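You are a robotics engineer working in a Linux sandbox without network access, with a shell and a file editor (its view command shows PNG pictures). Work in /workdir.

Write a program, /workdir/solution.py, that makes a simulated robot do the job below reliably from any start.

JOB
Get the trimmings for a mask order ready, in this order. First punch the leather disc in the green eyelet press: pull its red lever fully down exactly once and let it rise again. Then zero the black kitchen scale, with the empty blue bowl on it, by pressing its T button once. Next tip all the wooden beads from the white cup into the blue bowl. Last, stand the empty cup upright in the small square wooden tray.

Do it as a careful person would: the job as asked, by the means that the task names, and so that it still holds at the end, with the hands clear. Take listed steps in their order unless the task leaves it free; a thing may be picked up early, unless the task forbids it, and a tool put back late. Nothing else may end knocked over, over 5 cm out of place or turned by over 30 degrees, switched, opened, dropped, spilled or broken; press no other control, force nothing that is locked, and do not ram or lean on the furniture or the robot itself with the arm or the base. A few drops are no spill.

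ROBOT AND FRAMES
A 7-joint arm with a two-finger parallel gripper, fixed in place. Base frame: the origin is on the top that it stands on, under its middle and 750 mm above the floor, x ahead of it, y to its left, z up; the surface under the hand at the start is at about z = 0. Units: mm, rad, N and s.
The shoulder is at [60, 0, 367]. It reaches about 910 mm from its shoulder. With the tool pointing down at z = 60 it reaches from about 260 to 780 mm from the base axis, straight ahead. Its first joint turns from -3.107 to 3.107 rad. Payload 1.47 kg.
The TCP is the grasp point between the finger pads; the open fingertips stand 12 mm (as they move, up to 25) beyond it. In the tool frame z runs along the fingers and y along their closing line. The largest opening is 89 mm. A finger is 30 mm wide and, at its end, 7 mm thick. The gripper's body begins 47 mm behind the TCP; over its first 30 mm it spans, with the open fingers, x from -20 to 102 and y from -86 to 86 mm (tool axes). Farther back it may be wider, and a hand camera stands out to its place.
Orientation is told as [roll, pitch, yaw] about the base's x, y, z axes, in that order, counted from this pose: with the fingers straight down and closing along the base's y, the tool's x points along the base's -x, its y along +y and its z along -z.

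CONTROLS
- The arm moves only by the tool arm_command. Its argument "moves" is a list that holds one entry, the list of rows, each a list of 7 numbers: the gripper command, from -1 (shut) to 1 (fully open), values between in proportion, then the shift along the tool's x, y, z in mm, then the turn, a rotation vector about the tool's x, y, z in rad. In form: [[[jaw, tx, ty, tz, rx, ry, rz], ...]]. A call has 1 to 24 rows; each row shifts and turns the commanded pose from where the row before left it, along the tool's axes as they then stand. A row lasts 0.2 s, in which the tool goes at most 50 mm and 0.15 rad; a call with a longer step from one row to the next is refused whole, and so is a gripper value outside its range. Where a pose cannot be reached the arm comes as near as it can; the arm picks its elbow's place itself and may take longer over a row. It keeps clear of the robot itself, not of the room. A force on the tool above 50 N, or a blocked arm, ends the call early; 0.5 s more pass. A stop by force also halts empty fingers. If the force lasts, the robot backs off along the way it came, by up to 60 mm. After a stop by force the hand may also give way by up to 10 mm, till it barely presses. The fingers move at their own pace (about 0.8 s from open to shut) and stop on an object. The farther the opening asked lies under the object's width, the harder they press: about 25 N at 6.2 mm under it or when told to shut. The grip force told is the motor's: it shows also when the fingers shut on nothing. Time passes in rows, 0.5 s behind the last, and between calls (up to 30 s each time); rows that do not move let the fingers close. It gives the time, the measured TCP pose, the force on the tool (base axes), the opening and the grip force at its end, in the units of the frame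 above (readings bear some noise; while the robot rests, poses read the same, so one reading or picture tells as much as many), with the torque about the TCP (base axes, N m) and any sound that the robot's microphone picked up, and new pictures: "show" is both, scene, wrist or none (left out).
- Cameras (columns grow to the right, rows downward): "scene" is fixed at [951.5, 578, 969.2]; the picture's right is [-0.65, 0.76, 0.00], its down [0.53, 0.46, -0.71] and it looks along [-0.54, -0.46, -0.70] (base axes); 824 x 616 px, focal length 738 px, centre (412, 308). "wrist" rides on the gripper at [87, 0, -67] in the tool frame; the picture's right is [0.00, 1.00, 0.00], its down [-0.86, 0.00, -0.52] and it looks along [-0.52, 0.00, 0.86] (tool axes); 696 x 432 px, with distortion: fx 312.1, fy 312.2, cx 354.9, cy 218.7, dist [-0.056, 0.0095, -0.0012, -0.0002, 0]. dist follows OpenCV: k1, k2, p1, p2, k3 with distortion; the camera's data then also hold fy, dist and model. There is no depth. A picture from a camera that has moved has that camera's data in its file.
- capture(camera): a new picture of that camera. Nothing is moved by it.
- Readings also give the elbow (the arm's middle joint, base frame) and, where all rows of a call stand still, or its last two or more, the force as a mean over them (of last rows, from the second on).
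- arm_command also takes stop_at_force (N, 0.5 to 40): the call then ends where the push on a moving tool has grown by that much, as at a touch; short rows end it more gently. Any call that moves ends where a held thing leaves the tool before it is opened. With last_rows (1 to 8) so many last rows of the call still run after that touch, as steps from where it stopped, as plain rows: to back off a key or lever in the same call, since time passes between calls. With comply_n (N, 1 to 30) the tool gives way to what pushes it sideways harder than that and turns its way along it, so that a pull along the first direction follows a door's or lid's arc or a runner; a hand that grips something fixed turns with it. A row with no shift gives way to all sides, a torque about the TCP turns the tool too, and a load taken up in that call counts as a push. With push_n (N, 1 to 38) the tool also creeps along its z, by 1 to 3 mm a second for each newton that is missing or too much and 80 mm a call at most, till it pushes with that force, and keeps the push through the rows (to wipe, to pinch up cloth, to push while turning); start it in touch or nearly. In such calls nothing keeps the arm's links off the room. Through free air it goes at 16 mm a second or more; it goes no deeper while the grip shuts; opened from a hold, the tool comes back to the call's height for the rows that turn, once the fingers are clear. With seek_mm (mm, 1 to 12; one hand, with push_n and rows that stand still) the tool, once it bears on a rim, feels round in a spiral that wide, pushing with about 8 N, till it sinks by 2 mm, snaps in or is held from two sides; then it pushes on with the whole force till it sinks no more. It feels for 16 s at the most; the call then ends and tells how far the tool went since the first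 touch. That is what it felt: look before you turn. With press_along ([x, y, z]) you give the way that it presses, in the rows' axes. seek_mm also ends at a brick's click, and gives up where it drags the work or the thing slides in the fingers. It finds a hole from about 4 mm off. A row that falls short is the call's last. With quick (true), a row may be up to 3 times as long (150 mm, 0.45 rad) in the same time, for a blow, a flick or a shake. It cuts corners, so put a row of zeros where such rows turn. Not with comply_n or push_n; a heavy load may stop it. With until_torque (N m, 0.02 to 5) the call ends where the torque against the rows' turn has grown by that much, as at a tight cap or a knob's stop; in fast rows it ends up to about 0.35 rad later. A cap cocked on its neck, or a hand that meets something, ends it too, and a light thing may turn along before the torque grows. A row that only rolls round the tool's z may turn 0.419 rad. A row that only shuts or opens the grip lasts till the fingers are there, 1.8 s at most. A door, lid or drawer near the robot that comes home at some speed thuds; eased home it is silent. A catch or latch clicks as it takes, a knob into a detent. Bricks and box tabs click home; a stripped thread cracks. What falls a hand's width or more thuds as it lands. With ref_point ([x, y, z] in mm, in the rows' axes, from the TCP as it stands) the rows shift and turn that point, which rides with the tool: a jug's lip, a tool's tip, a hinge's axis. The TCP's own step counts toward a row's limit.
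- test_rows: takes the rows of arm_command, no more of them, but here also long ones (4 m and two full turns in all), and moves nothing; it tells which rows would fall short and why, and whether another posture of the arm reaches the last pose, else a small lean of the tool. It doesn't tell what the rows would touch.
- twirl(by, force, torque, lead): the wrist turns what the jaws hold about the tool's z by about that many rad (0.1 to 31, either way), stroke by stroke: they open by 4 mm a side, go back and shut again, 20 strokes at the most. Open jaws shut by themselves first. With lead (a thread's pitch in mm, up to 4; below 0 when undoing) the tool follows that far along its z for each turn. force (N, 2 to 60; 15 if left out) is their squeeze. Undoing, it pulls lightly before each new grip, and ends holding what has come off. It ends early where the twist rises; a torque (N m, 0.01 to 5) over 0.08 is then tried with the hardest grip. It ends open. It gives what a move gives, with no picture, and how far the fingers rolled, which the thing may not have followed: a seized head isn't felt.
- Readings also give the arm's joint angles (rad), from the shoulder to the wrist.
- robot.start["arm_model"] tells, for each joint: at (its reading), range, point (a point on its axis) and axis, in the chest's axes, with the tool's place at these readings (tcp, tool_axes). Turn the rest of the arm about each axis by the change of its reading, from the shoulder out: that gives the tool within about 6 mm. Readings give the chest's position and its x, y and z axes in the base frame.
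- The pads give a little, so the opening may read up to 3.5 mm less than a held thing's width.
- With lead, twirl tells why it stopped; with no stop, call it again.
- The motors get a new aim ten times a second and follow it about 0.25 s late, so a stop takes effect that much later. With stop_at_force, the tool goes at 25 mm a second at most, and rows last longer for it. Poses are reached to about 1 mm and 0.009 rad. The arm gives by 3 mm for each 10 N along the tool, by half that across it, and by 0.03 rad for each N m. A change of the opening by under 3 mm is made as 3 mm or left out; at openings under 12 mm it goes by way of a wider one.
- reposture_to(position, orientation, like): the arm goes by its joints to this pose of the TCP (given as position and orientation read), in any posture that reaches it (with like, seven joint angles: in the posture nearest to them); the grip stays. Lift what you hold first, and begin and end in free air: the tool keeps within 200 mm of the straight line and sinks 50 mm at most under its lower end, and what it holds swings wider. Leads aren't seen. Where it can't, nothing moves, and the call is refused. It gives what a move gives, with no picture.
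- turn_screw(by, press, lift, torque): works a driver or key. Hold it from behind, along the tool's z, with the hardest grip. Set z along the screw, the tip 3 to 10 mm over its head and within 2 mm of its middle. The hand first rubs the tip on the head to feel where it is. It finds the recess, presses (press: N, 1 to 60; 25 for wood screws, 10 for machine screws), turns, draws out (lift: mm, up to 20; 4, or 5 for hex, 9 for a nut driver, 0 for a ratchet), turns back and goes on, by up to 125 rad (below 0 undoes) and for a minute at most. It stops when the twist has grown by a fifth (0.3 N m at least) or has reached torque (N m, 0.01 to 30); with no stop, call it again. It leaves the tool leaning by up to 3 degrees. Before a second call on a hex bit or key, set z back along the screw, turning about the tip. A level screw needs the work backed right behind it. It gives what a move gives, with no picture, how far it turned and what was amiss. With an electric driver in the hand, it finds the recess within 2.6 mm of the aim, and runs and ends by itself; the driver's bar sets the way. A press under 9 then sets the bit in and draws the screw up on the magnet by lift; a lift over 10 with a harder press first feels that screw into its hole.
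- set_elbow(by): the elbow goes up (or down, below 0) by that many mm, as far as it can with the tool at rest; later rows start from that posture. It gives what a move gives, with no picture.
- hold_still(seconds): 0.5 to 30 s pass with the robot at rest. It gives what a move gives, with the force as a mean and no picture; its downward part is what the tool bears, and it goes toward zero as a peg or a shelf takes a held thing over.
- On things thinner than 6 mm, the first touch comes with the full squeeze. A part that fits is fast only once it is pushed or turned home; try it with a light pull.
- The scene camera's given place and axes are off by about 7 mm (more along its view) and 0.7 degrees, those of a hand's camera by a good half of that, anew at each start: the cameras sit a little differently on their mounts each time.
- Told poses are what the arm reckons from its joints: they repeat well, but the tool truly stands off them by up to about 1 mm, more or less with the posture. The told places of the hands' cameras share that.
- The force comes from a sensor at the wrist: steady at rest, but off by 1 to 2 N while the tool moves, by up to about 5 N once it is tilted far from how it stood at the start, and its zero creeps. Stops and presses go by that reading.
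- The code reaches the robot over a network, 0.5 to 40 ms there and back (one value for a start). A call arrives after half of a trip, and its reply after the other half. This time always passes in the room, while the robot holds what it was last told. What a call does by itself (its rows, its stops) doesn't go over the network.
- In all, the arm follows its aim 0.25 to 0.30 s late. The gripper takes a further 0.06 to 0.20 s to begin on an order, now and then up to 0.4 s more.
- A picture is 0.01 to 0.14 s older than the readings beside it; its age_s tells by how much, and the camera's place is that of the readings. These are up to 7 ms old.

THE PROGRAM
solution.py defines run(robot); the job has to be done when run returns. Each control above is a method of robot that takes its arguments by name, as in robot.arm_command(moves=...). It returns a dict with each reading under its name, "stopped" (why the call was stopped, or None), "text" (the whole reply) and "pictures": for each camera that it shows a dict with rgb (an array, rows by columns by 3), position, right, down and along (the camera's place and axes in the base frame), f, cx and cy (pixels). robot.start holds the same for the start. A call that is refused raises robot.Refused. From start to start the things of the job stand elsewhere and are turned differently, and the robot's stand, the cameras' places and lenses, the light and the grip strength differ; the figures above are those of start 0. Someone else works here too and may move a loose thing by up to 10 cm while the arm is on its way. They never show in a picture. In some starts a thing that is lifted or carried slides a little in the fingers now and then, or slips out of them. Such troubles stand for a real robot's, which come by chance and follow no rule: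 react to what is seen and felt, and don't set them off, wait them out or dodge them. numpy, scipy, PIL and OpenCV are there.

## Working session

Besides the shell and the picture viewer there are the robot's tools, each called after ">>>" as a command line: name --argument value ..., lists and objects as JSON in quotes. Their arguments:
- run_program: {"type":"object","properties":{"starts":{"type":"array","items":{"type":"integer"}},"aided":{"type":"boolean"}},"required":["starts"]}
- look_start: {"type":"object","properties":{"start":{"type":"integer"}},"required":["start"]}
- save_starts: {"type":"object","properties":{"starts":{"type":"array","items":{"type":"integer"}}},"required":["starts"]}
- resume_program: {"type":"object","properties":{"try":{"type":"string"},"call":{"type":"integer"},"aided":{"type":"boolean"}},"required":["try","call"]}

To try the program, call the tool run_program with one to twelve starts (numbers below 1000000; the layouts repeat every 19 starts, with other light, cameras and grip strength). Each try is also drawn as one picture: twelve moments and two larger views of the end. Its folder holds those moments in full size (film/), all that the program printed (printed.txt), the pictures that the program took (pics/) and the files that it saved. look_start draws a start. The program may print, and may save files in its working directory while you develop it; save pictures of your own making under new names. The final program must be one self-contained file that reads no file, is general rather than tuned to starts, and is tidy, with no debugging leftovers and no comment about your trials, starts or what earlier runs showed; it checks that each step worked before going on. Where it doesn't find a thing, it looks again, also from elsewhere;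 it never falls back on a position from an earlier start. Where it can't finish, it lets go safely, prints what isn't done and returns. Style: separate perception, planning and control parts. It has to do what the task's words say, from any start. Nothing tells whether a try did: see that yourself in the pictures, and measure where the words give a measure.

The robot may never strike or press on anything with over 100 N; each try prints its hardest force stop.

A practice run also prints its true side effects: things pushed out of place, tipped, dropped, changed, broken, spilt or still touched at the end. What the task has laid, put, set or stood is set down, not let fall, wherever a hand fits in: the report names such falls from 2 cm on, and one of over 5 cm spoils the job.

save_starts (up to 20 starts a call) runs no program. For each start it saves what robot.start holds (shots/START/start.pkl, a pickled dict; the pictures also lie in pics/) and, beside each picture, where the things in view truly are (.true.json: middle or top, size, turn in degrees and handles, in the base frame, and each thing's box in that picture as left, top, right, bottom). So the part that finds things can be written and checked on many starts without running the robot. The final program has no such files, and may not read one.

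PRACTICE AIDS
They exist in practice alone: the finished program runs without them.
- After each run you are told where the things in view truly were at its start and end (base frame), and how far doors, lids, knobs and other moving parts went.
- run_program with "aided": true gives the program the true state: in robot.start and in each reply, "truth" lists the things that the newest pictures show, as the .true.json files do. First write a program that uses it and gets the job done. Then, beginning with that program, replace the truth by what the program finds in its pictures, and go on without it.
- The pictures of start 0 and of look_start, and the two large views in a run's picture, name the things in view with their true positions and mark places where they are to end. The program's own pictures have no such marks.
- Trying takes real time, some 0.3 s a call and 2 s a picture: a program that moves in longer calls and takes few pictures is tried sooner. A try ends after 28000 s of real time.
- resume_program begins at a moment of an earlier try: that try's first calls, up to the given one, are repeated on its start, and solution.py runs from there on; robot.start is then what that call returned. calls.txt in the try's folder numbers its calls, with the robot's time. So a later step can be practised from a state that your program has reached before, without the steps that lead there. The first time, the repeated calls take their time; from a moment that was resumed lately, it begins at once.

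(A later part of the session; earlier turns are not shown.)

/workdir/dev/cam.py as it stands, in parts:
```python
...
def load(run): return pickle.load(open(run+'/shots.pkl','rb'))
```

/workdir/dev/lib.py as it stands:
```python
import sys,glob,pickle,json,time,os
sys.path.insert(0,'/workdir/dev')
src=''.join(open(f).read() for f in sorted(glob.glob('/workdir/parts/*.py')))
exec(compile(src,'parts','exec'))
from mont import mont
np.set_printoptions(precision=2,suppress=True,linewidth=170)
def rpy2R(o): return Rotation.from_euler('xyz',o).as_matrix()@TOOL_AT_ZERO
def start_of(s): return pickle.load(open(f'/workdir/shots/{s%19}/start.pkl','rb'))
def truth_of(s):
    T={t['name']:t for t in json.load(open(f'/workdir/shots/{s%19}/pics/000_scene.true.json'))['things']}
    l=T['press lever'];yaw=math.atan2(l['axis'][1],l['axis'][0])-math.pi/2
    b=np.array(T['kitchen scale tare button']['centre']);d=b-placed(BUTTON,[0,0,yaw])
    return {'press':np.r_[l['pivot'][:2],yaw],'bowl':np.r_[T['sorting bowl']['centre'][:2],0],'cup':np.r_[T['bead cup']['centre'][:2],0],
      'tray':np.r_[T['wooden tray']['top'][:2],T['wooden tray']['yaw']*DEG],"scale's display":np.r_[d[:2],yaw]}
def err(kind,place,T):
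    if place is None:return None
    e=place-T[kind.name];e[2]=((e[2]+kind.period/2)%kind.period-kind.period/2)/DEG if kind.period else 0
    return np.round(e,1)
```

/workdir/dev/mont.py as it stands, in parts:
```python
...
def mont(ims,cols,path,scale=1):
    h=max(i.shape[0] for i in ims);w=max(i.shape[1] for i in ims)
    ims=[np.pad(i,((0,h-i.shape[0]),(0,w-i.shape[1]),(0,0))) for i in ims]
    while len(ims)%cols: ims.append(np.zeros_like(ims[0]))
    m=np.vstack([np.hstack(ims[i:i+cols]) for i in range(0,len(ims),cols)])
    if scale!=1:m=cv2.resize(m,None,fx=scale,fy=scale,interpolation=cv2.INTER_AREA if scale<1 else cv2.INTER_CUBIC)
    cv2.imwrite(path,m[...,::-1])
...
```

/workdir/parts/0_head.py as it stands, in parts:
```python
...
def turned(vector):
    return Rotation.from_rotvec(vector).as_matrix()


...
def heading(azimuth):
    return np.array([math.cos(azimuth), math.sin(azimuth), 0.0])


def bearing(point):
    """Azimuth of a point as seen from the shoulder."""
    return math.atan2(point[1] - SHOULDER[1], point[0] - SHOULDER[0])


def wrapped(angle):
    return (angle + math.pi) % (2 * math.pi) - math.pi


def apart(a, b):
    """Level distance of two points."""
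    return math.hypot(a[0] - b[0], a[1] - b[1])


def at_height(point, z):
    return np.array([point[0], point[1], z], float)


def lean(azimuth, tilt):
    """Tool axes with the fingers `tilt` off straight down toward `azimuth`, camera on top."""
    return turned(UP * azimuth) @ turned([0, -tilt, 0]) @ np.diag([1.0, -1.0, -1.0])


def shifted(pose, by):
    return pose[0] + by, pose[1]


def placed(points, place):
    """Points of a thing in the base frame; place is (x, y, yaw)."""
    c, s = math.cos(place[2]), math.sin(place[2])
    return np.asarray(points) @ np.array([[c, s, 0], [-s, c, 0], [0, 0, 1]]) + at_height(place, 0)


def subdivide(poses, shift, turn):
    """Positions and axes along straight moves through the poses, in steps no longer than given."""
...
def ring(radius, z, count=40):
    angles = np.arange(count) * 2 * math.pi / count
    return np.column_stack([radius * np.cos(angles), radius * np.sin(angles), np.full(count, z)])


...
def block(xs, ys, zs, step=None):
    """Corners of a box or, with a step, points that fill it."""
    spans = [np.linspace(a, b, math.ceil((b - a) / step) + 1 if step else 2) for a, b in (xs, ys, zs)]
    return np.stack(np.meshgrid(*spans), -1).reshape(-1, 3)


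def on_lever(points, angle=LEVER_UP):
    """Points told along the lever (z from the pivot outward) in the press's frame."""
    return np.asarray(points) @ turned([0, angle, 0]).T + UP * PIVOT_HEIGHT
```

```bash
cd /workdir; cat dev/ex3.py dev/ex4.py dev/ex2.py; ls runs/*; cat shots/0/pics/000_scene.true.json | head -c 5000; cat summ.py; cat dev/mont.py dev/emu.py
```

```text
def run(robot):
    np.set_printoptions(precision=2,suppress=True,linewidth=150)
    a=Arm(robot);K=Kin(robot.start);log=[]
    def repost(p,R):
        az=math.atan2(p[1],p[0]-60);pref=np.array([az,0,0,1.6,0,1.,0])
        q,e,_=K.ik(p,R,pref,pref)
        a.last=robot.reposture_to(position=list(map(float,p)),orientation=R2rpy(R).tolist(),like=q.tolist())
        log.append(('re',q,a.last['joint angles'],a.p,a.R,a.last['time_s']))
    rng=np.random.default_rng(0)
    for k in range(8):
        repost(np.array([560,0,420.]),lean(0,.3))
        for j in range(5):
            az=rng.uniform(-.8,.1);r=rng.uniform(380,700);p=np.array([60+r*math.cos(az),r*math.sin(az),rng.uniform(180,330)])
            R=lean(az+rng.uniform(-1,1),rng.uniform(.2,.9))
            rows=a.rows([(p,R)],1.,40,.12)
            t=robot.test_rows(moves=[rows[:24]])
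            if k==0:print(t)
            n=3 if k<5 else 24
            for i in range(0,len(rows),n):
                q0=a.last['joint angles'];t0=a.last['time_s']
                a.last=robot.arm_command(moves=[rows[i:i+n]])
                log.append(('rows',rows[i:i+n],q0,a.last['joint angles'],a.p,a.R,a.last['time_s']-t0,a.last['text'],t['text']))
    pickle.dump(log,open('log.pkl','wb'))
def run(robot):
    np.set_printoptions(precision=2,suppress=True,linewidth=150)
    a=Arm(robot);T=robot.start['truth'];K=Kin(robot.start);Z=np.array([0,0,1.]);D=math.radians
    def repost(p,R):
        az=math.atan2(p[1],p[0]-60);pref=np.array([az,0,0,1.6,0,1.,0])
        q,e,_=K.ik(p,R,pref,pref)
        a.last=robot.reposture_to(position=list(map(float,p)),orientation=R2rpy(R).tolist(),like=q.tolist());a.cmd=(p,R)
    lev=thing(T,'press lever');piv=np.array(lev['pivot']);ax=np.array(lev['axis']);ax/=np.linalg.norm(ax);f=np.cross(ax,Z)
    g=D(20)
    def pose(phi,back=0,r=187):
        l=f*math.sin(D(phi))+Z*math.cos(D(phi))
        z=-l*math.cos(g)+ax*math.sin(g);x=ax*math.cos(g)+l*math.sin(g)
        return piv+l*r-z*back,np.column_stack([x,np.cross(z,x),z])
    repost(*pose(15,100))
    a.go([pose(15)],jaw=.3);a.grip(34/44.45-1)
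    a.go([pose(d) for d in range(20,80,5)])
    for d in np.arange(79,88,.7):
        p,R=pose(d);r=a.go([(p,R)],quiet=True,still=2)
        print(round(d,1),r['stopped'],'F',a.R.T@r['ft_force'],'w',r['width'],r['grip_force'],'err',a.R.T@(a.p-p),(thing(r['truth'],'press lever') or {}).get('now'),(thing(r['truth'],'press ram') or {}).get('now'),r.get('sound'))
        if np.linalg.norm(r['ft_force'])>25 or r['stopped']:break
    a.go([pose(e) for e in range(80,14,-5)]);a.go([pose(15)],jaw=.5);a.go([pose(15,100)],jaw=1)
    btn=np.array(thing(T,'kitchen scale tare button')['handles'][0]);b=np.array(thing(T,'sorting bowl')['centre'])
    R=lean(math.atan2(btn[1],btn[0]-60),D(28));tip=R@[-14,0,24]
    a.jaw=-1;a.go([(btn-tip+[-100,0,250],R)]);a.go([(btn-tip+[0,0,60],R)]);a.shot('wrist','before');a.go([(btn-tip+[0,0,8],R)])
    for h in np.arange(4,-7,-.7):
        r=a.go([(btn-tip+[0,0,h],R)],quiet=True,still=2)
        print(round(h,1),r['stopped'],r['ft_force'],a.p+tip-btn,(thing(r['truth'],'kitchen scale tare button') or {}).get('now'),r.get('sound'))
        if r['ft_force'][2]>8:break
    a.shot('wrist','pressed');a.shot('scene')
    a.go([(btn-tip+[0,0,60],R)]);a.shot('wrist','after')
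    a.go([(btn-tip+[-100,0,200],R)],jaw=1)
    c=np.array(thing(T,'bead cup')['centre']);th=D(48);az=D(75);R=lean(az,th)
    g=np.r_[c[:2],40]-3*np.array([math.cos(az),math.sin(az),0])
    a.go([(g+[30,-60,110],R)]);a.go([(g+[0,0,70],R)]);a.shot('wrist','pre');a.go([(g,R)],step=20);a.shot('wrist','at')
    a.grip(-1);print(a.last['text']);a.shot('wrist','held');a.shot('scene')
    a.go([(g+[0,0,60],R)],step=20);print(thing(a.last['truth'],'bead cup'))
    a.dump()
def run(robot):
    np.set_printoptions(precision=2,suppress=True,linewidth=150)
    a=Arm(robot);T=robot.start['truth'];K=Kin(robot.start)
    def repost(p,R):
        az=math.atan2(p[1],p[0]-60);pref=np.array([az,0,0,1.6,0,1.,0])
        q,e,_=K.ik(p,R,pref,pref)
        a.last=robot.reposture_to(position=list(map(float,p)),orientation=R2rpy(R).tolist(),like=q.tolist())
        print('like',q,e,'got',a.last['joint angles'],a.p-p)
    sc=robot.start['pictures']['scene']
    repost(np.array([620,290,520.]),lean(.7,.5))
    # hand side views
    y=sc['along'];z=np.cross(y,[0,0,1.]);z/=np.linalg.norm(z);z=-z if z[1]>0 else z
    z=sc['down']*1.;x=np.cross(y,z);R=np.column_stack([x,y,z])
    if x[1]>0: R=R@np.diag([-1,-1,1.])
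    a.go([(np.array([620,290,520.]),R)]);a.shot('scene','side')
    a.go([(np.array([620,290,520.]),lean(.7,.5))])
    R=np.column_stack([-y,np.cross(z,-y),z]);a.go([(np.array([620,290,520.]),R)]);a.shot('scene','front')
    lev=thing(T,'press lever');piv=np.array(lev['pivot']);ax=np.array(lev['axis']);ax/=np.linalg.norm(ax);f=np.cross(ax,[0,0,1.])
    g=math.radians(45)
    def pose(phi,back=0,r=180):
        l=f*math.sin(phi)+np.array([0,0,math.cos(phi)])
        z=-l*math.cos(g)+ax*math.sin(g);x=ax*math.cos(g)+l*math.sin(g)
        return piv+l*r-z*back,np.column_stack([x,np.cross(z,x),z])
    p0=math.radians(10)
    repost(*pose(p0,100));a.shot('wrist','pre')
    a.go([pose(p0)],jaw=.3);a.shot('wrist','at')
    a.grip(-1);print(a.last['text']);w=a.last['width']
    a.grip((w+6)/44.45-1);print(a.last['width'])
    for d in list(range(5,55,5))+list(range(55,73,2)):
        p,R=pose(p0+math.radians(d))
        r=a.last=robot.arm_command(moves=[a.rows([(p,R)],a.jaw,10)+[[a.jaw,0,0,0,0,0,0]]*2])
        print(d,r['stopped'],'F',a.R.T@r['ft_force'],'w',r['width'],r['grip_force'],'err',a.R.T@(a.p-p),(thing(r['truth'],'press lever') or {}).get('now'),r.get('sound'))
        if np.linalg.norm(r['ft_force'])>40 or r['stopped']:break
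    print(r['text'])
    a.shot('scene','down');a.shot('wrist','down')
    a.go([pose(p0+math.radians(e)) for e in range(d-5,-1,-5)]+[pose(p0)]);print(a.last['text'])
    a.go([pose(p0)],jaw=.5);a.go([pose(p0,100)],jaw=1)
    a.dump()
runs/002_start0:
calls.txt
film
film.png
pics
printed.txt
shots.pkl
solution.py

runs/003_start0:
calls.txt
film
film.png
pics
printed.txt
shots.pkl
solution.py

runs/004_start0:
calls.txt
film
film.png
log.pkl
pics
printed.txt
solution.py

runs/005_start0:
calls.txt
film
film.png
pics
printed.txt
shots.pkl
solution.py

runs/006_start0:
calls.txt
film
film.png
pics
printed.txt
shots.pkl
solution.py
{"time_s": 0.0, "things": [{"name": "press lever", "centre": [386.0, 321.0, 224.0], "handles": [[407.0, 300.0, 334.0]], "moves": "turns", "axis": [0.71, 0.71, 0.0], "pivot": [375.0, 332.0, 165.0], "now": -0.0, "shut_open": [0.0, 65.0], "box": [512, 302, 564, 432]}, {"name": "kitchen scale tare button", "centre": [771.0, 56.0, 19.0], "handles": [[771.0, 56.0, 21.0]], "moves": "slides", "axis": [0.0, 0.0, -1.0], "now": -0.0, "shut_open": [0.0, 2.0], "box": [190, 548, 204, 561]}, {"name": "bead cup", "centre": [347.0, 195.0, 30.0], "size": [66.0, 64.0, 60.0], "yaw": 11.0, "tilt": 0, "foot_top_z": [0.0, 60.0], "box": [450, 383, 493, 437]}, {"name": "sorting bowl", "centre": [659.0, 90.0, 41.0], "size": [110.0, 107.0, 46.0], "yaw": 45.0, "tilt": 0, "foot_top_z": [18.0, 64.0], "box": [232, 462, 313, 537]}, {"name": "wooden tray", "top": [699.0, -192.0, 4.0], "size": [92.0, 92.0], "yaw": -32.0}, {"name": "press ram", "centre": [396.0, 311.0, 109.0], "moves": "slides", "axis": [0.0, 0.0, -1.0], "now": -0.0, "shut_open": [0.0, 24.0], "box": [510, 421, 528, 462]}]}import pickle,json,numpy as np,cv2
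ims=[];ws=[]
for s in range(20):
    d=pickle.load(open(f'shots/{s}/start.pkl','rb'))
    t=json.load(open(f'shots/{s}/pics/000_scene.true.json'))['things']
    print('---',s,d['position'],d['orientation'],d['chest position'],d['joint angles'], 'cam',d['pictures']['scene']['position'],d['pictures']['scene']['f'],d['pictures']['scene']['rgb'].shape)
    for x in t:
        print('   ',{k:v for k,v in x.items() if k not in('box','moves','now')})
    ims.append(d['pictures']['scene']['rgb'][...,::-1]);ws.append(d['pictures']['wrist']['rgb'][...,::-1])
for k in range(5):
    a=ims[4*k:4*k+4]
    cv2.imwrite(f'pics/sc{k}.png',np.vstack([np.hstack(a[:2]),np.hstack(a[2:])]))
for k in range(4):
    a=(ws+ws)[6*k:6*k+6]
    cv2.imwrite(f'pics/wr{k}.png',np.vstack([np.hstack(a[:2]),np.hstack(a[2:4]),np.hstack(a[4:])]))
import sys,pickle,cv2,numpy as np
def mont(ims,cols,path,scale=1):
    h=max(i.shape[0] for i in ims);w=max(i.shape[1] for i in ims)
    ims=[np.pad(i,((0,h-i.shape[0]),(0,w-i.shape[1]),(0,0))) for i in ims]
    while len(ims)%cols: ims.append(np.zeros_like(ims[0]))
    m=np.vstack([np.hstack(ims[i:i+cols]) for i in range(0,len(ims),cols)])
    if scale!=1:m=cv2.resize(m,None,fx=scale,fy=scale,interpolation=cv2.INTER_AREA if scale<1 else cv2.INTER_CUBIC)
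    cv2.imwrite(path,m[...,::-1])
if __name__=='__main__':
    S=pickle.load(open(sys.argv[1]+'/shots.pkl','rb'))
    ims=[s['pic']['rgb'] for s in S if s['cam']==sys.argv[2]]
    if len(sys.argv)>5: ims=[ims[int(i)] for i in sys.argv[5].split(',')]
    mont(ims,int(sys.argv[3]),'/workdir/pics/m.png',float(sys.argv[4]))
from kin import *
np.set_printoptions(precision=2,suppress=True,linewidth=150)
st=pickle.load(open('/workdir/shots/0/start.pkl','rb'));K=Kin(st)
L=pickle.load(open(sys.argv[1]+'/log.pkl','rb'))
for e in L:
    if e[0]=='re': print('RE',e[1],np.array(e[2])-e[1]);continue
    _,rows,q0,q1,p1,R1,dt,text,tt=e
    q=np.array(q0);p,R,_,_=K.fk(q)
    for r in rows:
        for k in range(2):
            pass
        p0=p;R0_=R
        p=p+R@r[1:4];R=R@Rot.from_rotvec(r[4:]).as_matrix()
        q,_,_=K.ik((p+p0)/2,R0_@Rot.from_rotvec(np.array(r[4:])/2).as_matrix(),q,n=4)
        q,_,_=K.ik(p,R,q,n=4)
    extra=[l for l in text.split('\n') if l.split(':')[0] not in('time_s','position','orientation','ft_force','torque','width','grip_force','joint angles','elbow','chest position','chest axes',"joints allow a turn about the tool's z of")]
    print(len(rows),round(dt,1),np.array(q1),'d',np.array(q1)-q,extra)
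```

View /workdir/start0/pics/000_scene.png

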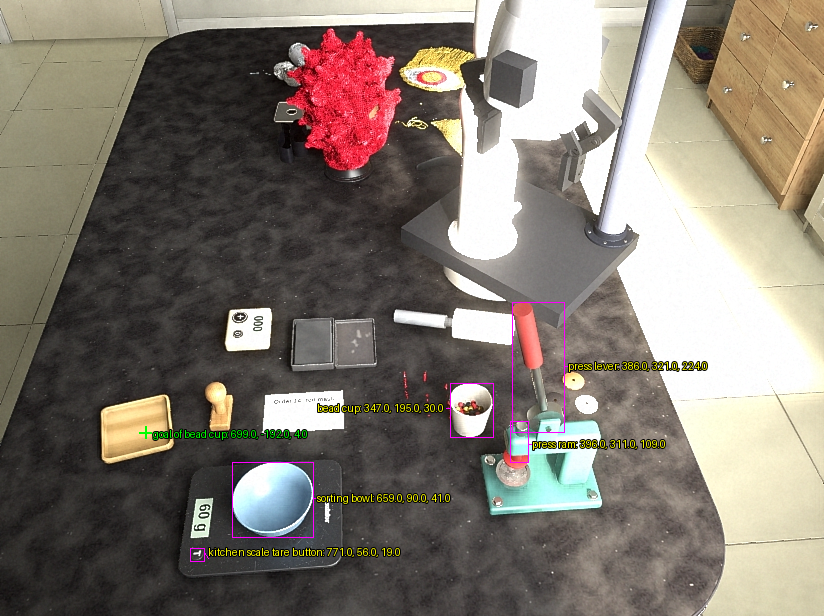

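```bash
cd /workdir/dev; cat > t2.py <<'E'
from lib import *
st=start_of(0);print(st['arm_model']);print(st.keys())
for s in range(19):
    T=truth_of(s);print(s,*[(k,np.round(v*[1,1,1/DEG]).astype(int).tolist()) for k,v in T.items()])
S=pickle.load(open('../runs/005_start0/shots.pkl','rb'));print([(s['cam'],s['tag']) for s in S])
mont([s['pic']['rgb'] for s in S if s['cam']=='wrist'],2,'../pics/m.png',0.9)
E
python3 t2.py
```

```text
{'at': [0.59865, -0.11414, 0.06126, 1.51756, 0.00768, 1.73521, -2.48221], 'range': [[-3.05433, 3.05433], [-2.02458, 2.05949], [-3.05433, 3.05433], [-0.05236, 3.15905], [-3.05433, 3.05433], [-1.65806, 3.10669], [-3.05433, 3.05433]], 'point': [[60.0, 0.0, 0.0], [60.0, 0.0, 0.0], [32.4, -18.8, 291.1], [73.6, 13.2, 297.1], [329.8, 213.0, 430.5], [329.8, 213.0, 430.5], [389.9, 259.8, 333.7]], 'axis': [[0.0, 0.0, 1.0], [-0.5636, 0.8261, 0.0], [-0.0941, -0.0642, 0.9935], [-0.6128, 0.7902, -0.007], [0.7785, 0.6051, 0.1664], [-0.6138, 0.7895, 0.0006], [0.0019, 0.0022, -1.0]], 'slides': [False, False, False, False, False, False, False], 'tcp': [390.2, 260.2, 183.9], 'tool_axes': [[-1.0, -0.0015, -0.0019], [-0.0015, 1.0, 0.0022], [0.0019, 0.0022, -1.0]]}
dict_keys(['stopped', 'text', 'time_s', 'position', 'orientation', 'ft_force', 'torque', 'width', 'grip_force', 'joint angles', 'elbow', 'chest position', 'chest axes', 'pictures', 'arm_model'])
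0 ('press', [375, 332, -45]) ('bowl', [659, 90, 0]) ('cup', [347, 195, 0]) ('tray', [699, -192, -32]) ("scale's display", [732, 17, -45])
1 ('press', [500, 270, -90]) ('bowl', [530, -102, 0]) ('cup', [376, 144, 0]) ('tray', [618, -364, -114]) ("scale's display", [530, -206, -90])
2 ('press', [375, 403, -45]) ('bowl', [659, 161, 0]) ('cup', [350, 227, 0]) ('tray', [827, -40, 46]) ("scale's display", [732, 87, -45])
3 ('press', [500, 270, -90]) ('bowl', [530, -102, 0]) ('cup', [551, 107, 0]) ('tray', [610, -428, 152]) ("scale's display", [530, -206, -90])
4 ('press', [410, 368, -45]) ('bowl', [694, 126, 0]) ('cup', [535, 210, 0]) ('tray', [795, -315, 62]) ("scale's display", [768, 52, -45])
5 ('press', [375, 403, -45]) ('bowl', [659, 161, 0]) ('cup', [373, 242, 0]) ('tray', [839, 13, 85]) ("scale's display", [732, 87, -45])
6 ('press', [410, 368, -45]) ('bowl', [694, 126, 0]) ('cup', [316, 259, 0]) ('tray', [899, -26, -54]) ("scale's display", [768, 52, -45])
7 ('press', [375, 403, -45]) ('bowl', [659, 161, 0]) ('cup', [238, 269, 0]) ('tray', [612, -225, -58]) ("scale's display", [732, 87, -45])
8 ('press', [375, 403, -45]) ('bowl', [659, 161, 0]) ('cup', [502, 266, 0]) ('tray', [689, -108, 19]) ("scale's display", [732, 87, -45])
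9 ('press', [375, 403, -45]) ('bowl', [659, 161, 0]) ('cup', [351, 205, 0]) ('tray', [794, -105, -99]) ("scale's display", [732, 88, -45])
10 ('press', [375, 403, -45]) ('bowl', [659, 161, 0]) ('cup', [430, 215, 0]) ('tray', [695, -261, 101]) ("scale's display", [732, 87, -45])
11 ('press', [375, 403, -45]) ('bowl', [659, 161, 0]) ('cup', [586, 308, 0]) ('tray', [870, -74, -27]) ("scale's display", [732, 87, -45])
12 ('press', [500, 270, -90]) ('bowl', [530, -102, 0]) ('cup', [456, 146, 0]) ('tray', [344, -400, 153]) ("scale's display", [530, -206, -90])
13 ('press', [500, 270, -90]) ('bowl', [530, -102, 0]) ('cup', [419, 196, 0]) ('tray', [620, -317, -43]) ("scale's display", [530, -206, -90])
14 ('press', [500, 270, -90]) ('bowl', [530, -102, 0]) ('cup', [569, 131, 0]) ('tray', [596, -439, -178]) ("scale's display", [530, -206, -90])
15 ('press', [375, 403, -45]) ('bowl', [659, 161, 0]) ('cup', [506, 343, 0]) ('tray', [680, -223, 112]) ("scale's display", [732, 88, -45])
16 ('press', [375, 403, -45]) ('bowl', [659, 161, 0]) ('cup', [482, 206, 0]) ('tray', [743, -182, -77]) ("scale's display", [732, 87, -45])
17 ('press', [500, 270, -90]) ('bowl', [530, -102, 0]) ('cup', [421, 280, 0]) ('tray', [385, -400, 171]) ("scale's display", [530, -206, -90])
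18 ('press', [375, 403, -45]) ('bowl', [659, 161, 0]) ('cup', [276, 307, 0]) ('tray', [630, -313, -101]) ("scale's display", [732, 87, -45])
[('wrist', 'before'), ('wrist', 'pressed'), ('scene', ''), ('wrist', 'after'), ('wrist', 'pre'), ('wrist', 'at'), ('wrist', 'held'), ('scene', '')]
```

View /workdir/pics/m.png

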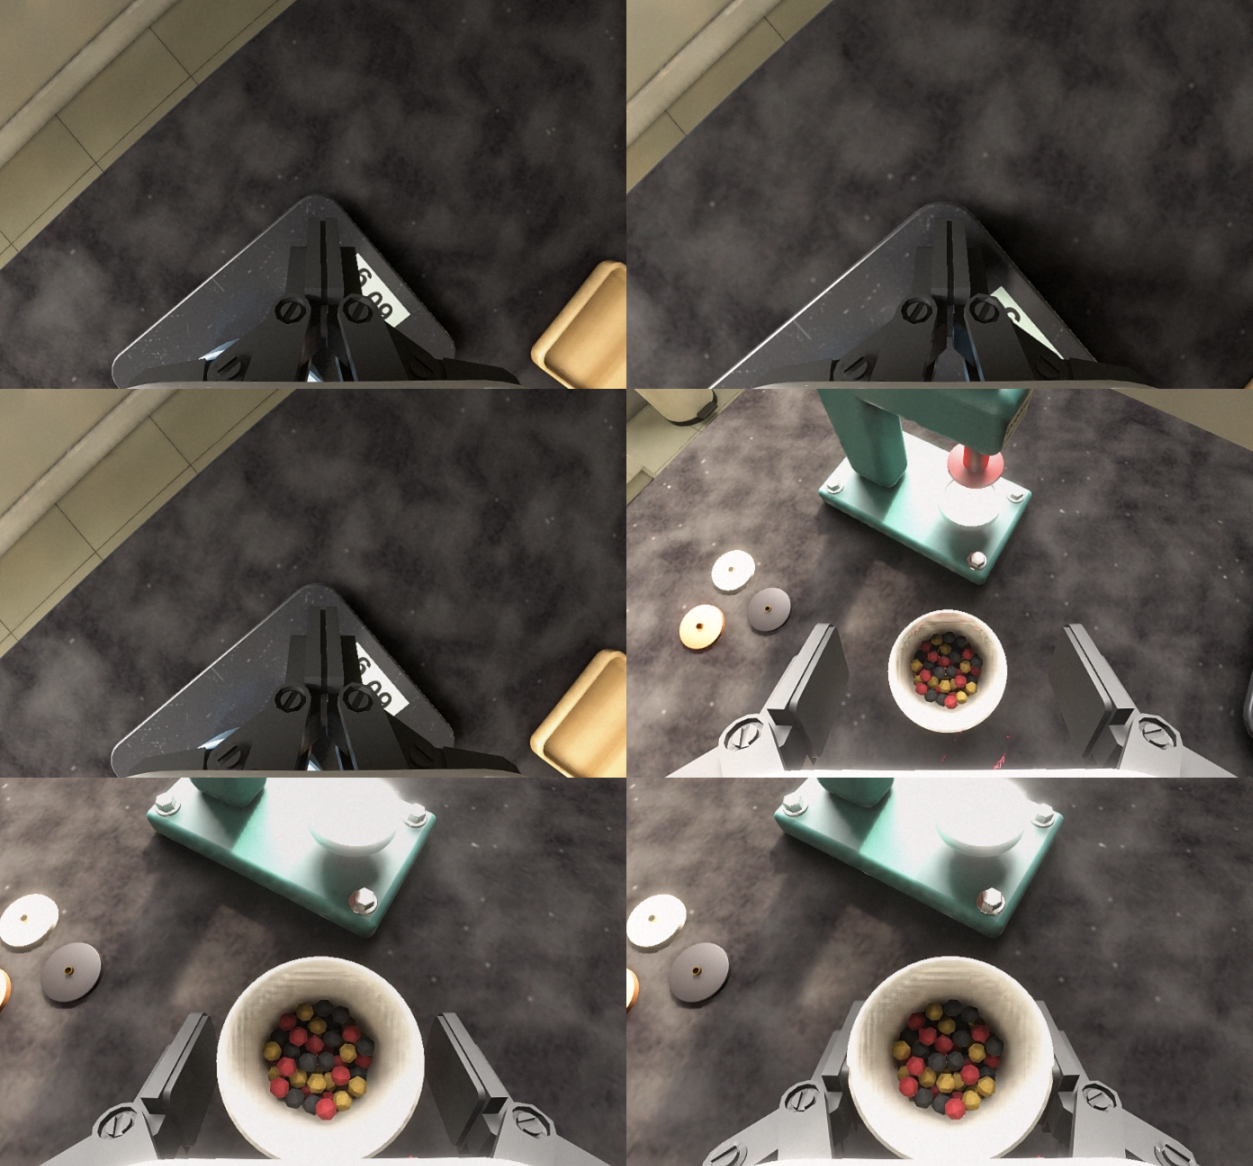

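```bash
cd /workdir; cat > parts/3_plan.py <<'E'


# ======================================================================================
# Planning
# ======================================================================================

GATE_HEIGHT, GATE_RADIUS = 450.0, 600.0     # where the arm may change its posture freely
GRIP_HEIGHT, GRIP_SHORT, GRIP_TILTS = 40.0, 3.0, (56 * DEG, 48 * DEG)
HOVER, CARRY_HEIGHT = 70.0, 165.0           # of the TCP over a grip; of the rim over the table
FORK_RADIUS, FORK_SLANT = 187.0, 20 * DEG
FULL_TIP = 124 * DEG
UNFIT = 100.0                               # the cost from which a route is not taken

# How the cup sits in the hand: its rim's middle in the tool frame, and the tool's tilt
# at which it is upright.
Hold = namedtuple("Hold", "rim tilt")
# A way of doing a step: what was chosen, and the poses that the tool goes through.
Route = namedtuple("Route", "choice poses")
# A route with its cost, and the posture in which to begin it (None: as the arm stands).
Plan = namedtuple("Plan", "cost choice poses posture")


# ---- Poses for the steps ----

def survey_pose(azimuth, radius=520.0, height=480.0):
    return SHOULDER * [1, 1, 0] + heading(azimuth) * radius + UP * height, lean(azimuth, 31 * DEG)


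def gate_over(pose):
    """A pose high over the given one, drawn in to where the arm is at ease."""
    out = np.clip(apart(pose[0], SHOULDER), 380, GATE_RADIUS)
    return at_height(SHOULDER + heading(bearing(pose[0])) * out, GATE_HEIGHT), pose[1]


def fork_pose(press, angle, back=0.0):
    """The fingers astride the lever's handle, coming from its end."""
    axis, along = heading(press[2] + math.pi / 2), placed(on_lever(UP, angle), press) - placed(on_lever(0 * UP), press)
    z = axis * math.sin(FORK_SLANT) - along * math.cos(FORK_SLANT)
    x = axis * math.cos(FORK_SLANT) + along * math.sin(FORK_SLANT)
    return placed(on_lever(UP * FORK_RADIUS, angle), press) - z * back, np.column_stack([x, np.cross(z, x), z])


def fork_arc(press, first, last, step=5 * DEG):
    count = math.ceil(abs(last - first) / step)
    return [fork_pose(press, angle) for angle in np.linspace(first, last, count + 1)[1:]]


def lever_routes(press):
    poses = [fork_pose(press, LEVER_UP, 100), fork_pose(press, LEVER_UP)]
    return [Route(None, poses + fork_arc(press, LEVER_UP, LEVER_DOWN + 3 * DEG))]


def fingertip_pose(point, azimuth):
    axes = lean(azimuth, 28 * DEG)
    return point - axes @ SHUT_FINGERTIP, axes


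def button_look(button, azimuth, height):
    """A pose from which the button and the display are seen past the shut fingers."""
    return fingertip_pose(button - heading(azimuth) * 55 + UP * height, azimuth)


def button_routes(button):
    azimuths = bearing(button) + np.array([0, -25, 25, -50, 50]) * DEG
    return [Route(azimuth, [button_look(button, azimuth, 190), button_look(button, azimuth, 80),
                            fingertip_pose(button + UP * 50, azimuth), fingertip_pose(button + UP * 12, azimuth)])
            for azimuth in azimuths]


def fresh_hold(tilt):
    return Hold(lean(0, tilt).T @ [GRIP_SHORT, 0, CUP_HEIGHT - GRIP_HEIGHT], tilt)


def cup_pose(hold, rim, azimuth, tip=0.0):
    """The tool pose that puts the rim's middle there, with the cup tipped toward the azimuth."""
    axes = lean(azimuth, hold.tilt - tip)
    return rim - axes @ hold.rim, axes


def pour_pose(hold, bowl, azimuths, tip):
    """The lip over the bowl and as low as the cup's wall and the hand's camera allow.

    The hand swings from the first azimuth to the second before any bead can leave.
    """
    degrees = tip / DEG
    azimuth = np.interp(degrees, [0, 45], azimuths)
    height = np.interp(degrees, [0, 30, 45, 60, 75, 90, 105, 120, 140], [74, 58, 45, 31, 17, 11, 11, 13, 25])
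    short = np.interp(degrees, [0, 60, 90, 120, 140], [10, 14, 18, 14, 8])
    lip = at_height(bowl, BOWL_RIM + height) - heading(azimuth) * short
    rim = lip - CUP_RADIUS * (heading(azimuth) * math.cos(tip) - UP * math.sin(tip))
    return cup_pose(hold, rim, azimuth, tip)


def pour_arc(hold, bowl, azimuths, first, last, step=6 * DEG):
    count = max(1, math.ceil(abs(last - first) / step))
    return [pour_pose(hold, bowl, azimuths, tip) for tip in np.linspace(first, last, count + 1)[1:]]


def grip_routes(cup):
    return [Route((azimuth, tilt), [shifted(pose, UP * HOVER), pose])
            for tilt, azimuth in product(GRIP_TILTS, np.arange(-180, 180, 12) * DEG)
            for pose in [cup_pose(fresh_hold(tilt), at_height(cup, CUP_HEIGHT), azimuth)]]


def carry_ways(hold, start, azimuth, goal, goal_azimuth):
    """Ways for the upright cup from a rim position to over another: straight, or by a side."""
    height = max(CARRY_HEIGHT, start[2])
    side = np.cross(UP, goal - start) / max(apart(goal, start), 1)
    swing = wrapped(goal_azimuth - azimuth)
    return [[cup_pose(hold, at_height(start, height), azimuth),
             cup_pose(hold, at_height((start + goal) / 2 + side * detour, height), azimuth + swing * share),
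             cup_pose(hold, at_height(goal, CARRY_HEIGHT), goal_azimuth)]
            for detour, share in ((0, 0.5), (110, 0.25), (-110, 0.25))]


def pour_routes(hold, rim, azimuth, bowl):
    """The choice is the pour's two azimuths; the first three poses carry the cup to the bowl."""
    routes = []
    for side, first, second in product((-1, 1), (35, 70, 105), (85, 110, 135)):
        azimuths = bearing(bowl) + side * np.array([first, second]) * DEG
        upright = pour_pose(hold, bowl, azimuths, 0)
        pour = [upright] + pour_arc(hold, bowl, azimuths, 0, FULL_TIP + 8 * DEG, 12 * DEG)
        routes += [Route(azimuths, way + pour)
                   for way in carry_ways(hold, rim, azimuth, upright[0] + upright[1] @ hold.rim, azimuths[0])]
    return routes


def stand_spot(tray):
    """Where the cup goes: the tray's middle, or a little nearer if that is far out."""
    nearer = np.interp(apart(tray, SHOULDER), [780, 840], [0, 9])
    return at_height(tray, TRAY_FLOOR + CUP_HEIGHT) - heading(bearing(tray)) * nearer


def tray_look(hold, tray, azimuth):
    """A pose from which the tray is seen beyond the held cup."""
    return cup_pose(hold, at_height(tray - heading(azimuth) * 125, CARRY_HEIGHT), azimuth)


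def stand_poses(hold, tray, azimuth):
    spot = stand_spot(tray)
    return [tray_look(hold, tray, azimuth), cup_pose(hold, spot + UP * 75, azimuth), cup_pose(hold, spot, azimuth)]


def stand_routes(hold, tray, rim=None, azimuth=None):
    """The choice is the hand's azimuth at the tray; all but the last three poses carry the cup there."""
    routes = []
    for goal_azimuth in bearing(tray) + np.arange(-120, 121, 15) * DEG:
        poses = stand_poses(hold, tray, goal_azimuth)
        goal = poses[0][0] + poses[0][1] @ hold.rim
        ways = [[]] if rim is None else carry_ways(hold, rim, azimuth, goal, goal_azimuth)
        routes += [Route(goal_azimuth, way + poses) for way in ways]
    return routes


# ---- What is in the way, and what must keep clear of it ----

def upright_cylinder(place, radius, top, step=6.0):
    points = block((-radius, radius), (-radius, radius), (0, top), step)
    rim = [ring(radius, z, math.ceil(2 * math.pi * radius / step)) for z in np.arange(top, 0, -step)]
    return np.vstack(rim + [points[np.hypot(points[:, 0], points[:, 1]) < radius]]) + at_height(place, 0)


def robot_points():
    return np.vstack([block((-110, 165), (-120, 220), (0, 125), 15), upright_cylinder((-55, 177), 25, 900, 15)])


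def press_points(press, with_lever=True):
    solids = [block((-97, 68), (-48, 48), (0, 14), 6), block((-80, -40), (-18, 18), (0, 145), 6),
              block((-80, 48), (-18, 18), (105, 145), 6), block((12, 48), (-18, 18), (0, 105), 6),
              block((-26, 26), (-18, 18), (140, 191), 6)]
    if with_lever:
        solids.append(on_lever(block((-12, 12), (-12, 12), (0, HANDLE_SPAN[1] + 3), 6)))
    return placed(np.vstack(solids), press)


def thing_points(kind, place):
    if kind is PRESS:
        return press_points(place)
    if kind is DISPLAY:
        return placed(block((-198, 22), (-85, 85), (0, SCALE_HEIGHT), 8), place)
    if kind is TRAY:
        return placed(block((-52, 52), (-52, 52), (0, TRAY_RIM), 8), place)
    return upright_cylinder(place, kind.top[0, 0], kind.top[0, 2])


def hand_balls(opening, hold=None):
    """Rows of (x, y, z, radius, room wanted) that cover the hand, and a held cup, in the tool frame."""
    half = opening / 2
    tip = 25 - 13 * (opening / FULL_OPENING) ** 2
    sided = [(x, half + 3, tip - 7, 8) for x in (-8, 8)]
    sided += [(0, half + 4, tip - 24, 15), (0, half + 10, tip - 44, 18), (0, 0.6 * half + 43, -62, 20),
              (0, 27, -72, 32), (0, 22, -120, 38)]
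    balls = [(x, y * side, z, radius, 14) for x, y, z, radius in sided for side in (1, -1)]
    balls += [(-44, 0, -97, 20, 16), (-44, 0, -115, 20, 16), (90, 0, -84, 24, 14), (58, 0, -110, 14, 14)]
    balls += [(0, 0, -back, 48, 30) for back in (165, 210, 255)]
    if hold is not None:
        wall = np.vstack([ring(CUP_RADIUS - 3, -3, 10), ring(CUP_FOOT_RADIUS - 3, 14 - CUP_HEIGHT, 6)])
        balls += [(*point, 3, 6) for point in wall @ lean(0, hold.tilt) + hold.rim]
    return np.array(balls, float)


class ArmModel:
    """The arm's kinematics, for many postures at once."""

    def __init__(self, start):
        model = start["arm_model"]
        chest, origin = np.array(start["chest axes"]).T, np.array(start["chest position"])
        self.at, self.limits = np.array(model["at"]), np.array(model["range"]).T
        self.points, self.axes = np.array(model["point"]) @ chest.T + origin, np.array(model["axis"]) @ chest.T
        self.tool = chest @ model["tcp"] + origin, chest @ np.array(model["tool_axes"]).T

    def chain(self, joints):
        """The tool's position and axes, and each joint's point and axis."""
        turn, shift, points, axes = np.tile(np.eye(3), (len(joints), 1, 1)), 0.0, [], []
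        for point, axis, angle in zip(self.points, self.axes, (joints - self.at).T):
            points.append(turn @ point + shift)
            axes.append(turn @ axis)
            turn = turn @ turned(angle[:, None] * axis)
            shift = points[-1] - turn @ point
        return turn @ self.tool[0] + shift, turn @ self.tool[1], np.stack(points, 1), np.stack(axes, 1)

    def toward(self, joints, positions, tools, liked=None):
        """One least-motion step toward the poses, and how far off (mm) the tool was before it."""
        tcp, tool, points, axes = self.chain(joints)
        twist = Rotation.from_matrix(tools @ tool.transpose(0, 2, 1)).as_rotvec()
        error = np.hstack([(positions - tcp) / 300, twist])[..., None]
        columns = np.concatenate([np.cross(axes, tcp[:, None] - points) / 300, axes], 2)
        jacobian = columns.transpose(0, 2, 1)
        inverse = columns @ np.linalg.inv(jacobian @ columns + 1e-4 * np.eye(6))
        drift = np.zeros_like(error[:, :1]) * joints[..., None] if liked is None else 0.1 * (liked - joints)[..., None]
        step = (drift + inverse @ (error - jacobian @ drift))[..., 0]
        step *= np.minimum(1, 0.3 / (np.abs(step).max(1, keepdims=True) + 1e-9))
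        return np.clip(joints + step, *self.limits), 300 * np.linalg.norm(error[..., 0], axis=1)

    def postures(self, poses, swivels, wrists):
        """For each pose, postures with the elbow swivelled and the wrist rolled in several ways."""
        seeds, which = [], []
        for (k, (position, tool)), swivel, wrist in product(enumerate(poses), swivels, wrists):
            azimuth = bearing(position - 250 * tool[:, 2])
            roll = wrapped(azimuth - math.atan2(tool[0, 1], -tool[1, 1]) - wrist)
            seeds.append([azimuth + swivel * 0.6, 0.2, -swivel, 1.6, wrist, 1.0, np.clip(roll, -2.8, 2.8)])
            which.append(k)
        positions, tools = (np.array([poses[k][part] for k in which]) for part in (0, 1))
        joints = seeds = np.array(seeds)
        for count in range(40):
            joints, miss = self.toward(joints, positions, tools, seeds if count < 32 else None)
        return joints[miss < 1], np.array(which)[miss < 1]

    def balls(self, joints, hand):
        """Middles, radii and room wanted of the balls that cover the hand and the arm."""
        tcp, tool, points, axes = self.chain(joints)
        elbow, wrist, forearm = points[:, 3], points[:, 5], axes[:, 4]
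        arm = [(wrist - back * forearm, 52) for back in range(0, 281, 56)]
        arm += [(wrist - 65 * axes[:, 5] - back * forearm, 45) for back in (0, 50, 100)]
        arm += [(elbow, 65), (elbow + 60 * axes[:, 3], 55)]
        middles = np.concatenate([tcp[:, None] + hand[:, :3] @ tool.transpose(0, 2, 1),
                                  np.stack([middle for middle, _ in arm], 1)], 1)
        return middles, np.r_[hand[:, 3], [radius for _, radius in arm]], np.r_[hand[:, 4], [55] * len(arm)]


class Planner:
    """Ranks routes by how the arm would fare on them among the given obstacles."""

    def __init__(self, model, obstacles, hand):
        self.model, self.tree, self.hand = model, cKDTree(obstacles), hand

    def crowding(self, joints):
        """For each posture and ball: 0 with all the room wanted, 1 at a touch."""
        middles, radii, wanted = self.model.balls(joints, self.hand)
        room = np.minimum(self.tree.query(middles, distance_upper_bound=120)[0], middles[..., 2])
        column = np.linalg.norm(middles - np.minimum(middles[..., 2:], SHOULDER[2]) * UP - SHOULDER * [1, 1, 0], axis=-1)
        room[:, :len(self.hand)] = np.minimum(room, column - 75)[:, :len(self.hand)]
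        return np.maximum(0, 1 - (room - radii) / wanted)

    def follow(self, joints, ways):
        """The cost of each way from the posture beside it."""
        paths = [subdivide(way, 30, 0.12) for way in ways]
        cost, crowding, strain, haste = np.zeros(len(ways)), None, np.zeros(len(ways)), np.zeros(len(ways))
        joints, lengths = joints.copy(), np.array([len(path[0]) for path in paths])
        for k in range(lengths.max()):
            live = np.flatnonzero((k < lengths) & (cost < UNFIT))
            if not len(live):
                break
            positions, tools = (np.array([paths[i][part][k] for i in live]) for part in (0, 1))
            after = joints[live]
            for _ in range(3):
                after, miss = self.model.toward(after, positions, tools)
            near = self.crowding(after)
            crowding = np.zeros((len(ways), near.shape[1])) if crowding is None else crowding
            crowding[live] = np.maximum(crowding[live], near)
            spare = np.minimum(after - self.model.limits[0], self.model.limits[1] - after).min(1)
            strain[live] = np.maximum(strain[live], 1 - spare / 0.35)
            haste[live] = np.maximum(haste[live], np.abs(after - joints[live]).max(1) / 0.2 - 1)
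            cost[live] += 0.1 * np.linalg.norm(after - joints[live], axis=1) + UNFIT * ((miss > 2) | (near.max(1) > 1))
            joints[live] = after
        return cost + 4 * np.sum(crowding ** 2, 1) + 6 * strain ** 2 + 3 * haste, joints

    def from_here(self, joints, pose, routes):
        """Plans that go on from where the arm stands, best first."""
        costs, _ = self.follow(np.tile(joints, (len(routes), 1)), [[pose] + route.poses for route in routes])
        return self.ranked([Plan(cost, *route, None) for cost, route in zip(costs, routes)])

    def from_gate(self, routes, swivels=(0, -0.7, 0.7), wrists=(0, -1.6, 1.6)):
        """Plans that begin with a new posture high over the route, best first."""
        ways = [[gate_over(route.poses[0])] + route.poses for route in routes]
        postures, which = self.model.postures([way[0] for way in ways], swivels, wrists)
        if not len(which):
            return []
        costs, _ = self.follow(postures, [ways[k] for k in which])
        costs += 0.3 * np.abs(postures[:, 2]) + 0.1 * np.abs(postures[:, 4])
        return self.ranked([Plan(cost, *routes[k], posture) for cost, k, posture in zip(costs, which, postures)])

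    @staticmethod
    def ranked(plans):
        return sorted((plan for plan in plans if plan.cost < UNFIT), key=lambda plan: plan.cost)
E
cat > dev/t3.py <<'E'
from lib import *
K={k.name:k for k in(PRESS,BOWL,CUP,TRAY,DISPLAY)}
for s in map(int,sys.argv[1:]) if len(sys.argv)>1 else range(19):
    st=start_of(s);M=ArmModel(st);T=truth_of(s);t=time.time()
    def obs(*but): return np.vstack([robot_points()]+[thing_points(K[n],T[n]) for n in T if n not in but])
    P=Planner(M,np.vstack([obs('press'),press_points(T['press'],False)]),hand_balls(58))
    pl=P.from_gate(lever_routes(T['press']));print(s,'lever',[(round(p.cost,1)) for p in pl],pl[0].posture if pl else None)
    btn=placed(BUTTON,T["scale's display"])
    pl=Planner(M,obs(),hand_balls(0)).from_gate(button_routes(btn));print('  button',len(pl),round(pl[0].cost,1),round((pl[0].choice-bearing(btn))/DEG),pl[0].posture,round(time.time()-t,1))
    P=Planner(M,obs('cup'),hand_balls(89));pl=P.from_gate(grip_routes(T['cup']));print('  grip',len(pl),round(time.time()-t,1))
    seen=set();res=[]
    for p in pl:
        if p.choice in seen: continue
        seen.add(p.choice)
        if len(seen)>8:break
        _,q=P.follow(p.posture[None],[[gate_over(p.poses[0])]+p.poses]);h=fresh_hold(p.choice[1])
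        pp=Planner(M,obs('cup'),hand_balls(64,h)).from_here(q[0],p.poses[-1],pour_routes(h,at_height(T['cup'],60),p.choice[0],T['bowl']))
        print('     ',round(p.cost,1),np.round(np.array(p.choice)/DEG),len(pp),(round(pp[0].cost,1),(pp[0].choice-bearing(T['bowl']))/DEG) if pp else None)
    for tilt in GRIP_TILTS:
        h=fresh_hold(tilt);pl=Planner(M,obs('cup','tray'),hand_balls(64,h)).from_gate(stand_routes(h,T['tray']))
        print('  stand',round(tilt/DEG),len(pl),(round(pl[0].cost,1),round((pl[0].choice-bearing(T['tray']))/DEG)) if pl else None,round(time.time()-t,1))
E
cd dev; python3 t3.py 0 6 17
```

```text
0 lever [np.float64(0.3), np.float64(0.3), np.float64(0.3), np.float64(0.5), np.float64(0.5), np.float64(0.5), np.float64(1.0), np.float64(1.5)] [ 0.48 -0.4  -0.    2.19  0.38  1.11 -0.39]
  button 44 0.1 0 [ 0.08  0.05  0.    1.82 -0.    0.79  0.  ] 0.4
  grip 104 1.2
      0.4 [132.  48.] 0 None
      0.4 [144.  48.] 0 None
      0.4 [132.  56.] 0 None
      0.4 [144.  56.] 0 None
      0.5 [96. 48.] 0 None
      0.5 [96. 56.] 0 None
      0.5 [120.  56.] 0 None
      0.5 [120.  48.] 0 None
  stand 56 75 (np.float64(0.2), 0) 7.9
  stand 48 78 (np.float64(0.2), 0) 8.2
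6 lever [np.float64(0.3), np.float64(0.3), np.float64(0.3), np.float64(0.4), np.float64(0.5), np.float64(0.5), np.float64(0.7), np.float64(0.7)] [ 0.55 -0.23 -0.03  2.05  0.37  1.07 -0.35]
  button 45 0.2 0 [ 0.12  0.05  0.    1.81  0.    0.79 -0.  ] 0.4
  grip 144 1.0
      0.3 [144.  48.] 6 (np.float64(5.5), array([ 70., 135.]))
      0.4 [144.  56.] 3 (np.float64(2.2), array([ 35., 135.]))
      0.4 [156.  48.] 6 (np.float64(7.2), array([ 70., 135.]))
      0.4 [132.  48.] 6 (np.float64(5.6), array([ 70., 135.]))
      0.4 [156.  56.] 3 (np.float64(3.9), array([ 35., 135.]))
      0.4 [168.  56.] 3 (np.float64(4.5), array([ 35., 135.]))
      0.5 [168.  48.] 6 (np.float64(8.0), array([ 70., 135.]))
      0.5 [108.  48.] 0 None
  stand 56 35 (np.float64(0.4), -30) 6.0
  stand 48 45 (np.float64(0.4), -30) 6.5
17 lever [np.float64(0.4), np.float64(0.4), np.float64(0.4), np.float64(0.5), np.float64(1.7), np.float64(2.7), np.float64(2.8)] [ 0.43 -0.42 -0.01  2.25  0.1   0.89  0.42]
  button 45 0.2 0 [-0.37 -0.25  0.    2.13 -0.    0.77  0.  ] 0.2
  grip 83 0.6
      0.6 [-24.  48.] 9 (np.float64(3.8), array([-70., -85.]))
      0.6 [-36.  48.] 9 (np.float64(4.3), array([-70., -85.]))
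      0.8 [-48.  48.] 9 (np.float64(5.2), array([-70., -85.]))
      1.0 [-12.  48.] 12 (np.float64(3.7), array([-35., -85.]))
      1.0 [-48.  56.] 9 (np.float64(4.7), array([-70., -85.]))
      1.1 [48. 48.] 0 None
      1.1 [-36.  56.] 8 (np.float64(3.6), array([-70., -85.]))
      1.4 [ 0. 48.] 12 (np.float64(4.6), array([-70., -85.]))
  stand 56 59 (np.float64(0.3), 75) 3.7
  stand 48 70 (np.float64(0.3), 75) 3.9
```

```bash
cd /workdir/dev; cat > t4.py <<'E'
from lib import *
K={k.name:k for k in(PRESS,BOWL,CUP,TRAY,DISPLAY)}
def why(P,q,way):
    ps,Rs=subdivide(way,30,.12);q=q[None].copy();worst=(0,0,0)
    for k,(p,R) in enumerate(zip(ps,Rs)):
        for _ in range(3):q,m=P.model.toward(q,p[None],R[None])
        c=P.crowding(q)[0]
        if c.max()>worst[0]:worst=(round(c.max(),2),int(c.argmax()),k)
        if m[0]>2 or c.max()>1:return f'fail {k}/{len(ps)} miss {m[0]:.1f} worst {worst} q {q[0]}'
    return f'ok worst {worst} q {q[0]}'
if __name__=='__main__':
    s=int(sys.argv[1]);st=start_of(s);M=ArmModel(st);T=truth_of(s)
    def obs(*but): return np.vstack([robot_points()]+[thing_points(K[n],T[n]) for n in T if n not in but])
    for tilt in (48,56):
      h=fresh_hold(tilt*DEG);P=Planner(M,obs('cup'),hand_balls(64,h));print(len(P.hand));b=T['bowl']
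      for side,f,se in product((-1,1),(35,70),(85,110,135,160)):
        az=bearing(b)+side*np.array([f,se])*DEG
        way=[pour_pose(h,b,az,0)]+pour_arc(h,b,az,0,132*DEG,12*DEG)
        q,_=M.postures(way[:1],(0,),(0,))
        print(tilt,side*f,side*se,why(P,q[0],way) if len(q) else 'noik')
E
python3 t4.py 0
```

```text
37
48 -35 -85 ok worst (np.float64(0.88), 16, 26) q [-0.57  1.62  0.89  0.77  0.33  1.64  1.06]
48 -35 -110 ok worst (np.float64(0.86), 16, 29) q [-1.04  1.56  1.1   1.6   0.29  0.85  1.02]
48 -35 -135 ok worst (np.float64(0.84), 16, 33) q [-1.33  1.92  1.22  2.03 -0.24  0.15  1.33]
48 -35 -160 ok worst (np.float64(0.88), 43, 37) q [-0.73  1.44  0.67  2.   -0.84 -1.04  2.55]
48 -70 -85 ok worst (np.float64(0.9), 39, 0) q [-0.47  1.54  0.59  0.75  0.63  1.71  0.97]
48 -70 -110 ok worst (np.float64(0.9), 39, 0) q [-0.78  1.25  0.72  1.56  0.88  1.07  0.72]
48 -70 -135 ok worst (np.float64(0.9), 39, 0) q [-1.2   1.59  1.2   1.97  0.87  0.26  0.5 ]
48 -70 -160 ok worst (np.float64(0.9), 39, 0) q [-1.19  1.95  1.09  2.15 -0.63 -0.6   1.7 ]
48 35 85 fail 21/27 miss 0.0 worst (np.float64(1.24), 40, 21) q [ 0.89  1.19 -0.77  1.34 -0.18  1.13 -1.12]
48 35 110 fail 24/30 miss 0.0 worst (np.float64(1.25), 40, 24) q [ 1.12  1.15 -0.94  1.76 -0.2   0.56 -1.32]
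48 35 135 ok worst (np.float64(0.86), 16, 33) q [ 1.63  1.92 -1.22  2.03  0.24  0.15 -1.33]
48 35 160 ok worst (np.float64(0.86), 16, 37) q [ 1.03  1.44 -0.67  2.    0.84 -1.04 -2.55]
48 70 85 fail 19/23 miss 0.0 worst (np.float64(1.3), 41, 19) q [ 0.75  1.23 -0.5   1.15 -0.57  1.39 -0.92]
48 70 110 fail 23/27 miss 0.0 worst (np.float64(1.33), 40, 23) q [ 0.96  1.04 -0.66  1.67 -0.84  0.84 -0.84]
48 70 135 fail 27/30 miss 0.1 worst (np.float64(1.18), 45, 27) q [ 1.38  1.43 -1.19  1.97 -0.91  0.11 -0.62]
48 70 160 ok worst (np.float64(0.86), 16, 30) q [ 1.49  1.95 -1.09  2.16  0.63 -0.6  -1.7 ]
37
56 -35 -85 ok worst (0, 0, 0) q [-0.63  1.51  0.89  0.95  0.25  1.5   1.07]
56 -35 -110 ok worst (0, 0, 0) q [-1.04  1.49  1.11  1.67  0.18  0.76  1.14]
56 -35 -135 ok worst (np.float64(0.06), 38, 5) q [-1.27  1.75  1.19  2.06 -0.31  0.06  1.52]
56 -35 -160 ok worst (np.float64(0.19), 43, 37) q [-0.62  1.24  0.56  2.08 -0.69 -1.02  2.66]
56 -70 -85 fail 0/23 miss 0.0 worst (np.float64(1.4), 39, 0) q [ 0.88  0.88 -0.46  1.7  -0.85  0.9   2.28]
56 -70 -110 fail 0/27 miss 0.0 worst (np.float64(1.4), 39, 0) q [ 0.88  0.88 -0.46  1.7  -0.85  0.9   2.28]
56 -70 -135 fail 0/30 miss 0.0 worst (np.float64(1.4), 39, 0) q [ 0.88  0.88 -0.46  1.7  -0.85  0.9   2.28]
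56 -70 -160 fail 0/31 miss 0.0 worst (np.float64(1.4), 39, 0) q [ 0.88  0.88 -0.46  1.7  -0.85  0.9   2.28]
56 35 85 fail 22/27 miss 0.0 worst (np.float64(1.3), 40, 22) q [ 0.92  1.19 -0.8   1.35 -0.12  1.12 -1.16]
56 35 110 fail 25/30 miss 0.0 worst (np.float64(1.25), 40, 25) q [ 1.14  1.16 -0.96  1.77 -0.1   0.56 -1.4 ]
56 35 135 ok worst (np.float64(0.57), 40, 29) q [ 1.57  1.75 -1.19  2.06  0.31  0.06 -1.52]
56 35 160 ok worst (np.float64(0.38), 42, 37) q [ 0.92  1.24 -0.56  2.08  0.69 -1.02 -2.66]
56 70 85 fail 20/23 miss 0.0 worst (np.float64(1.22), 41, 20) q [ 0.76  1.21 -0.5   1.17 -0.54  1.37 -0.93]
56 70 110 fail 24/27 miss 0.0 worst (np.float64(1.26), 40, 24) q [ 0.96  1.02 -0.66  1.68 -0.82  0.82 -0.86]
56 70 135 fail 28/30 miss 0.1 worst (np.float64(1.21), 45, 28) q [ 1.39  1.39 -1.19  2.   -0.89  0.09 -0.67]
56 70 160 ok worst (np.float64(0.19), 42, 27) q [ 1.38  1.69 -1.07  2.2   0.41 -0.7  -1.78]
```

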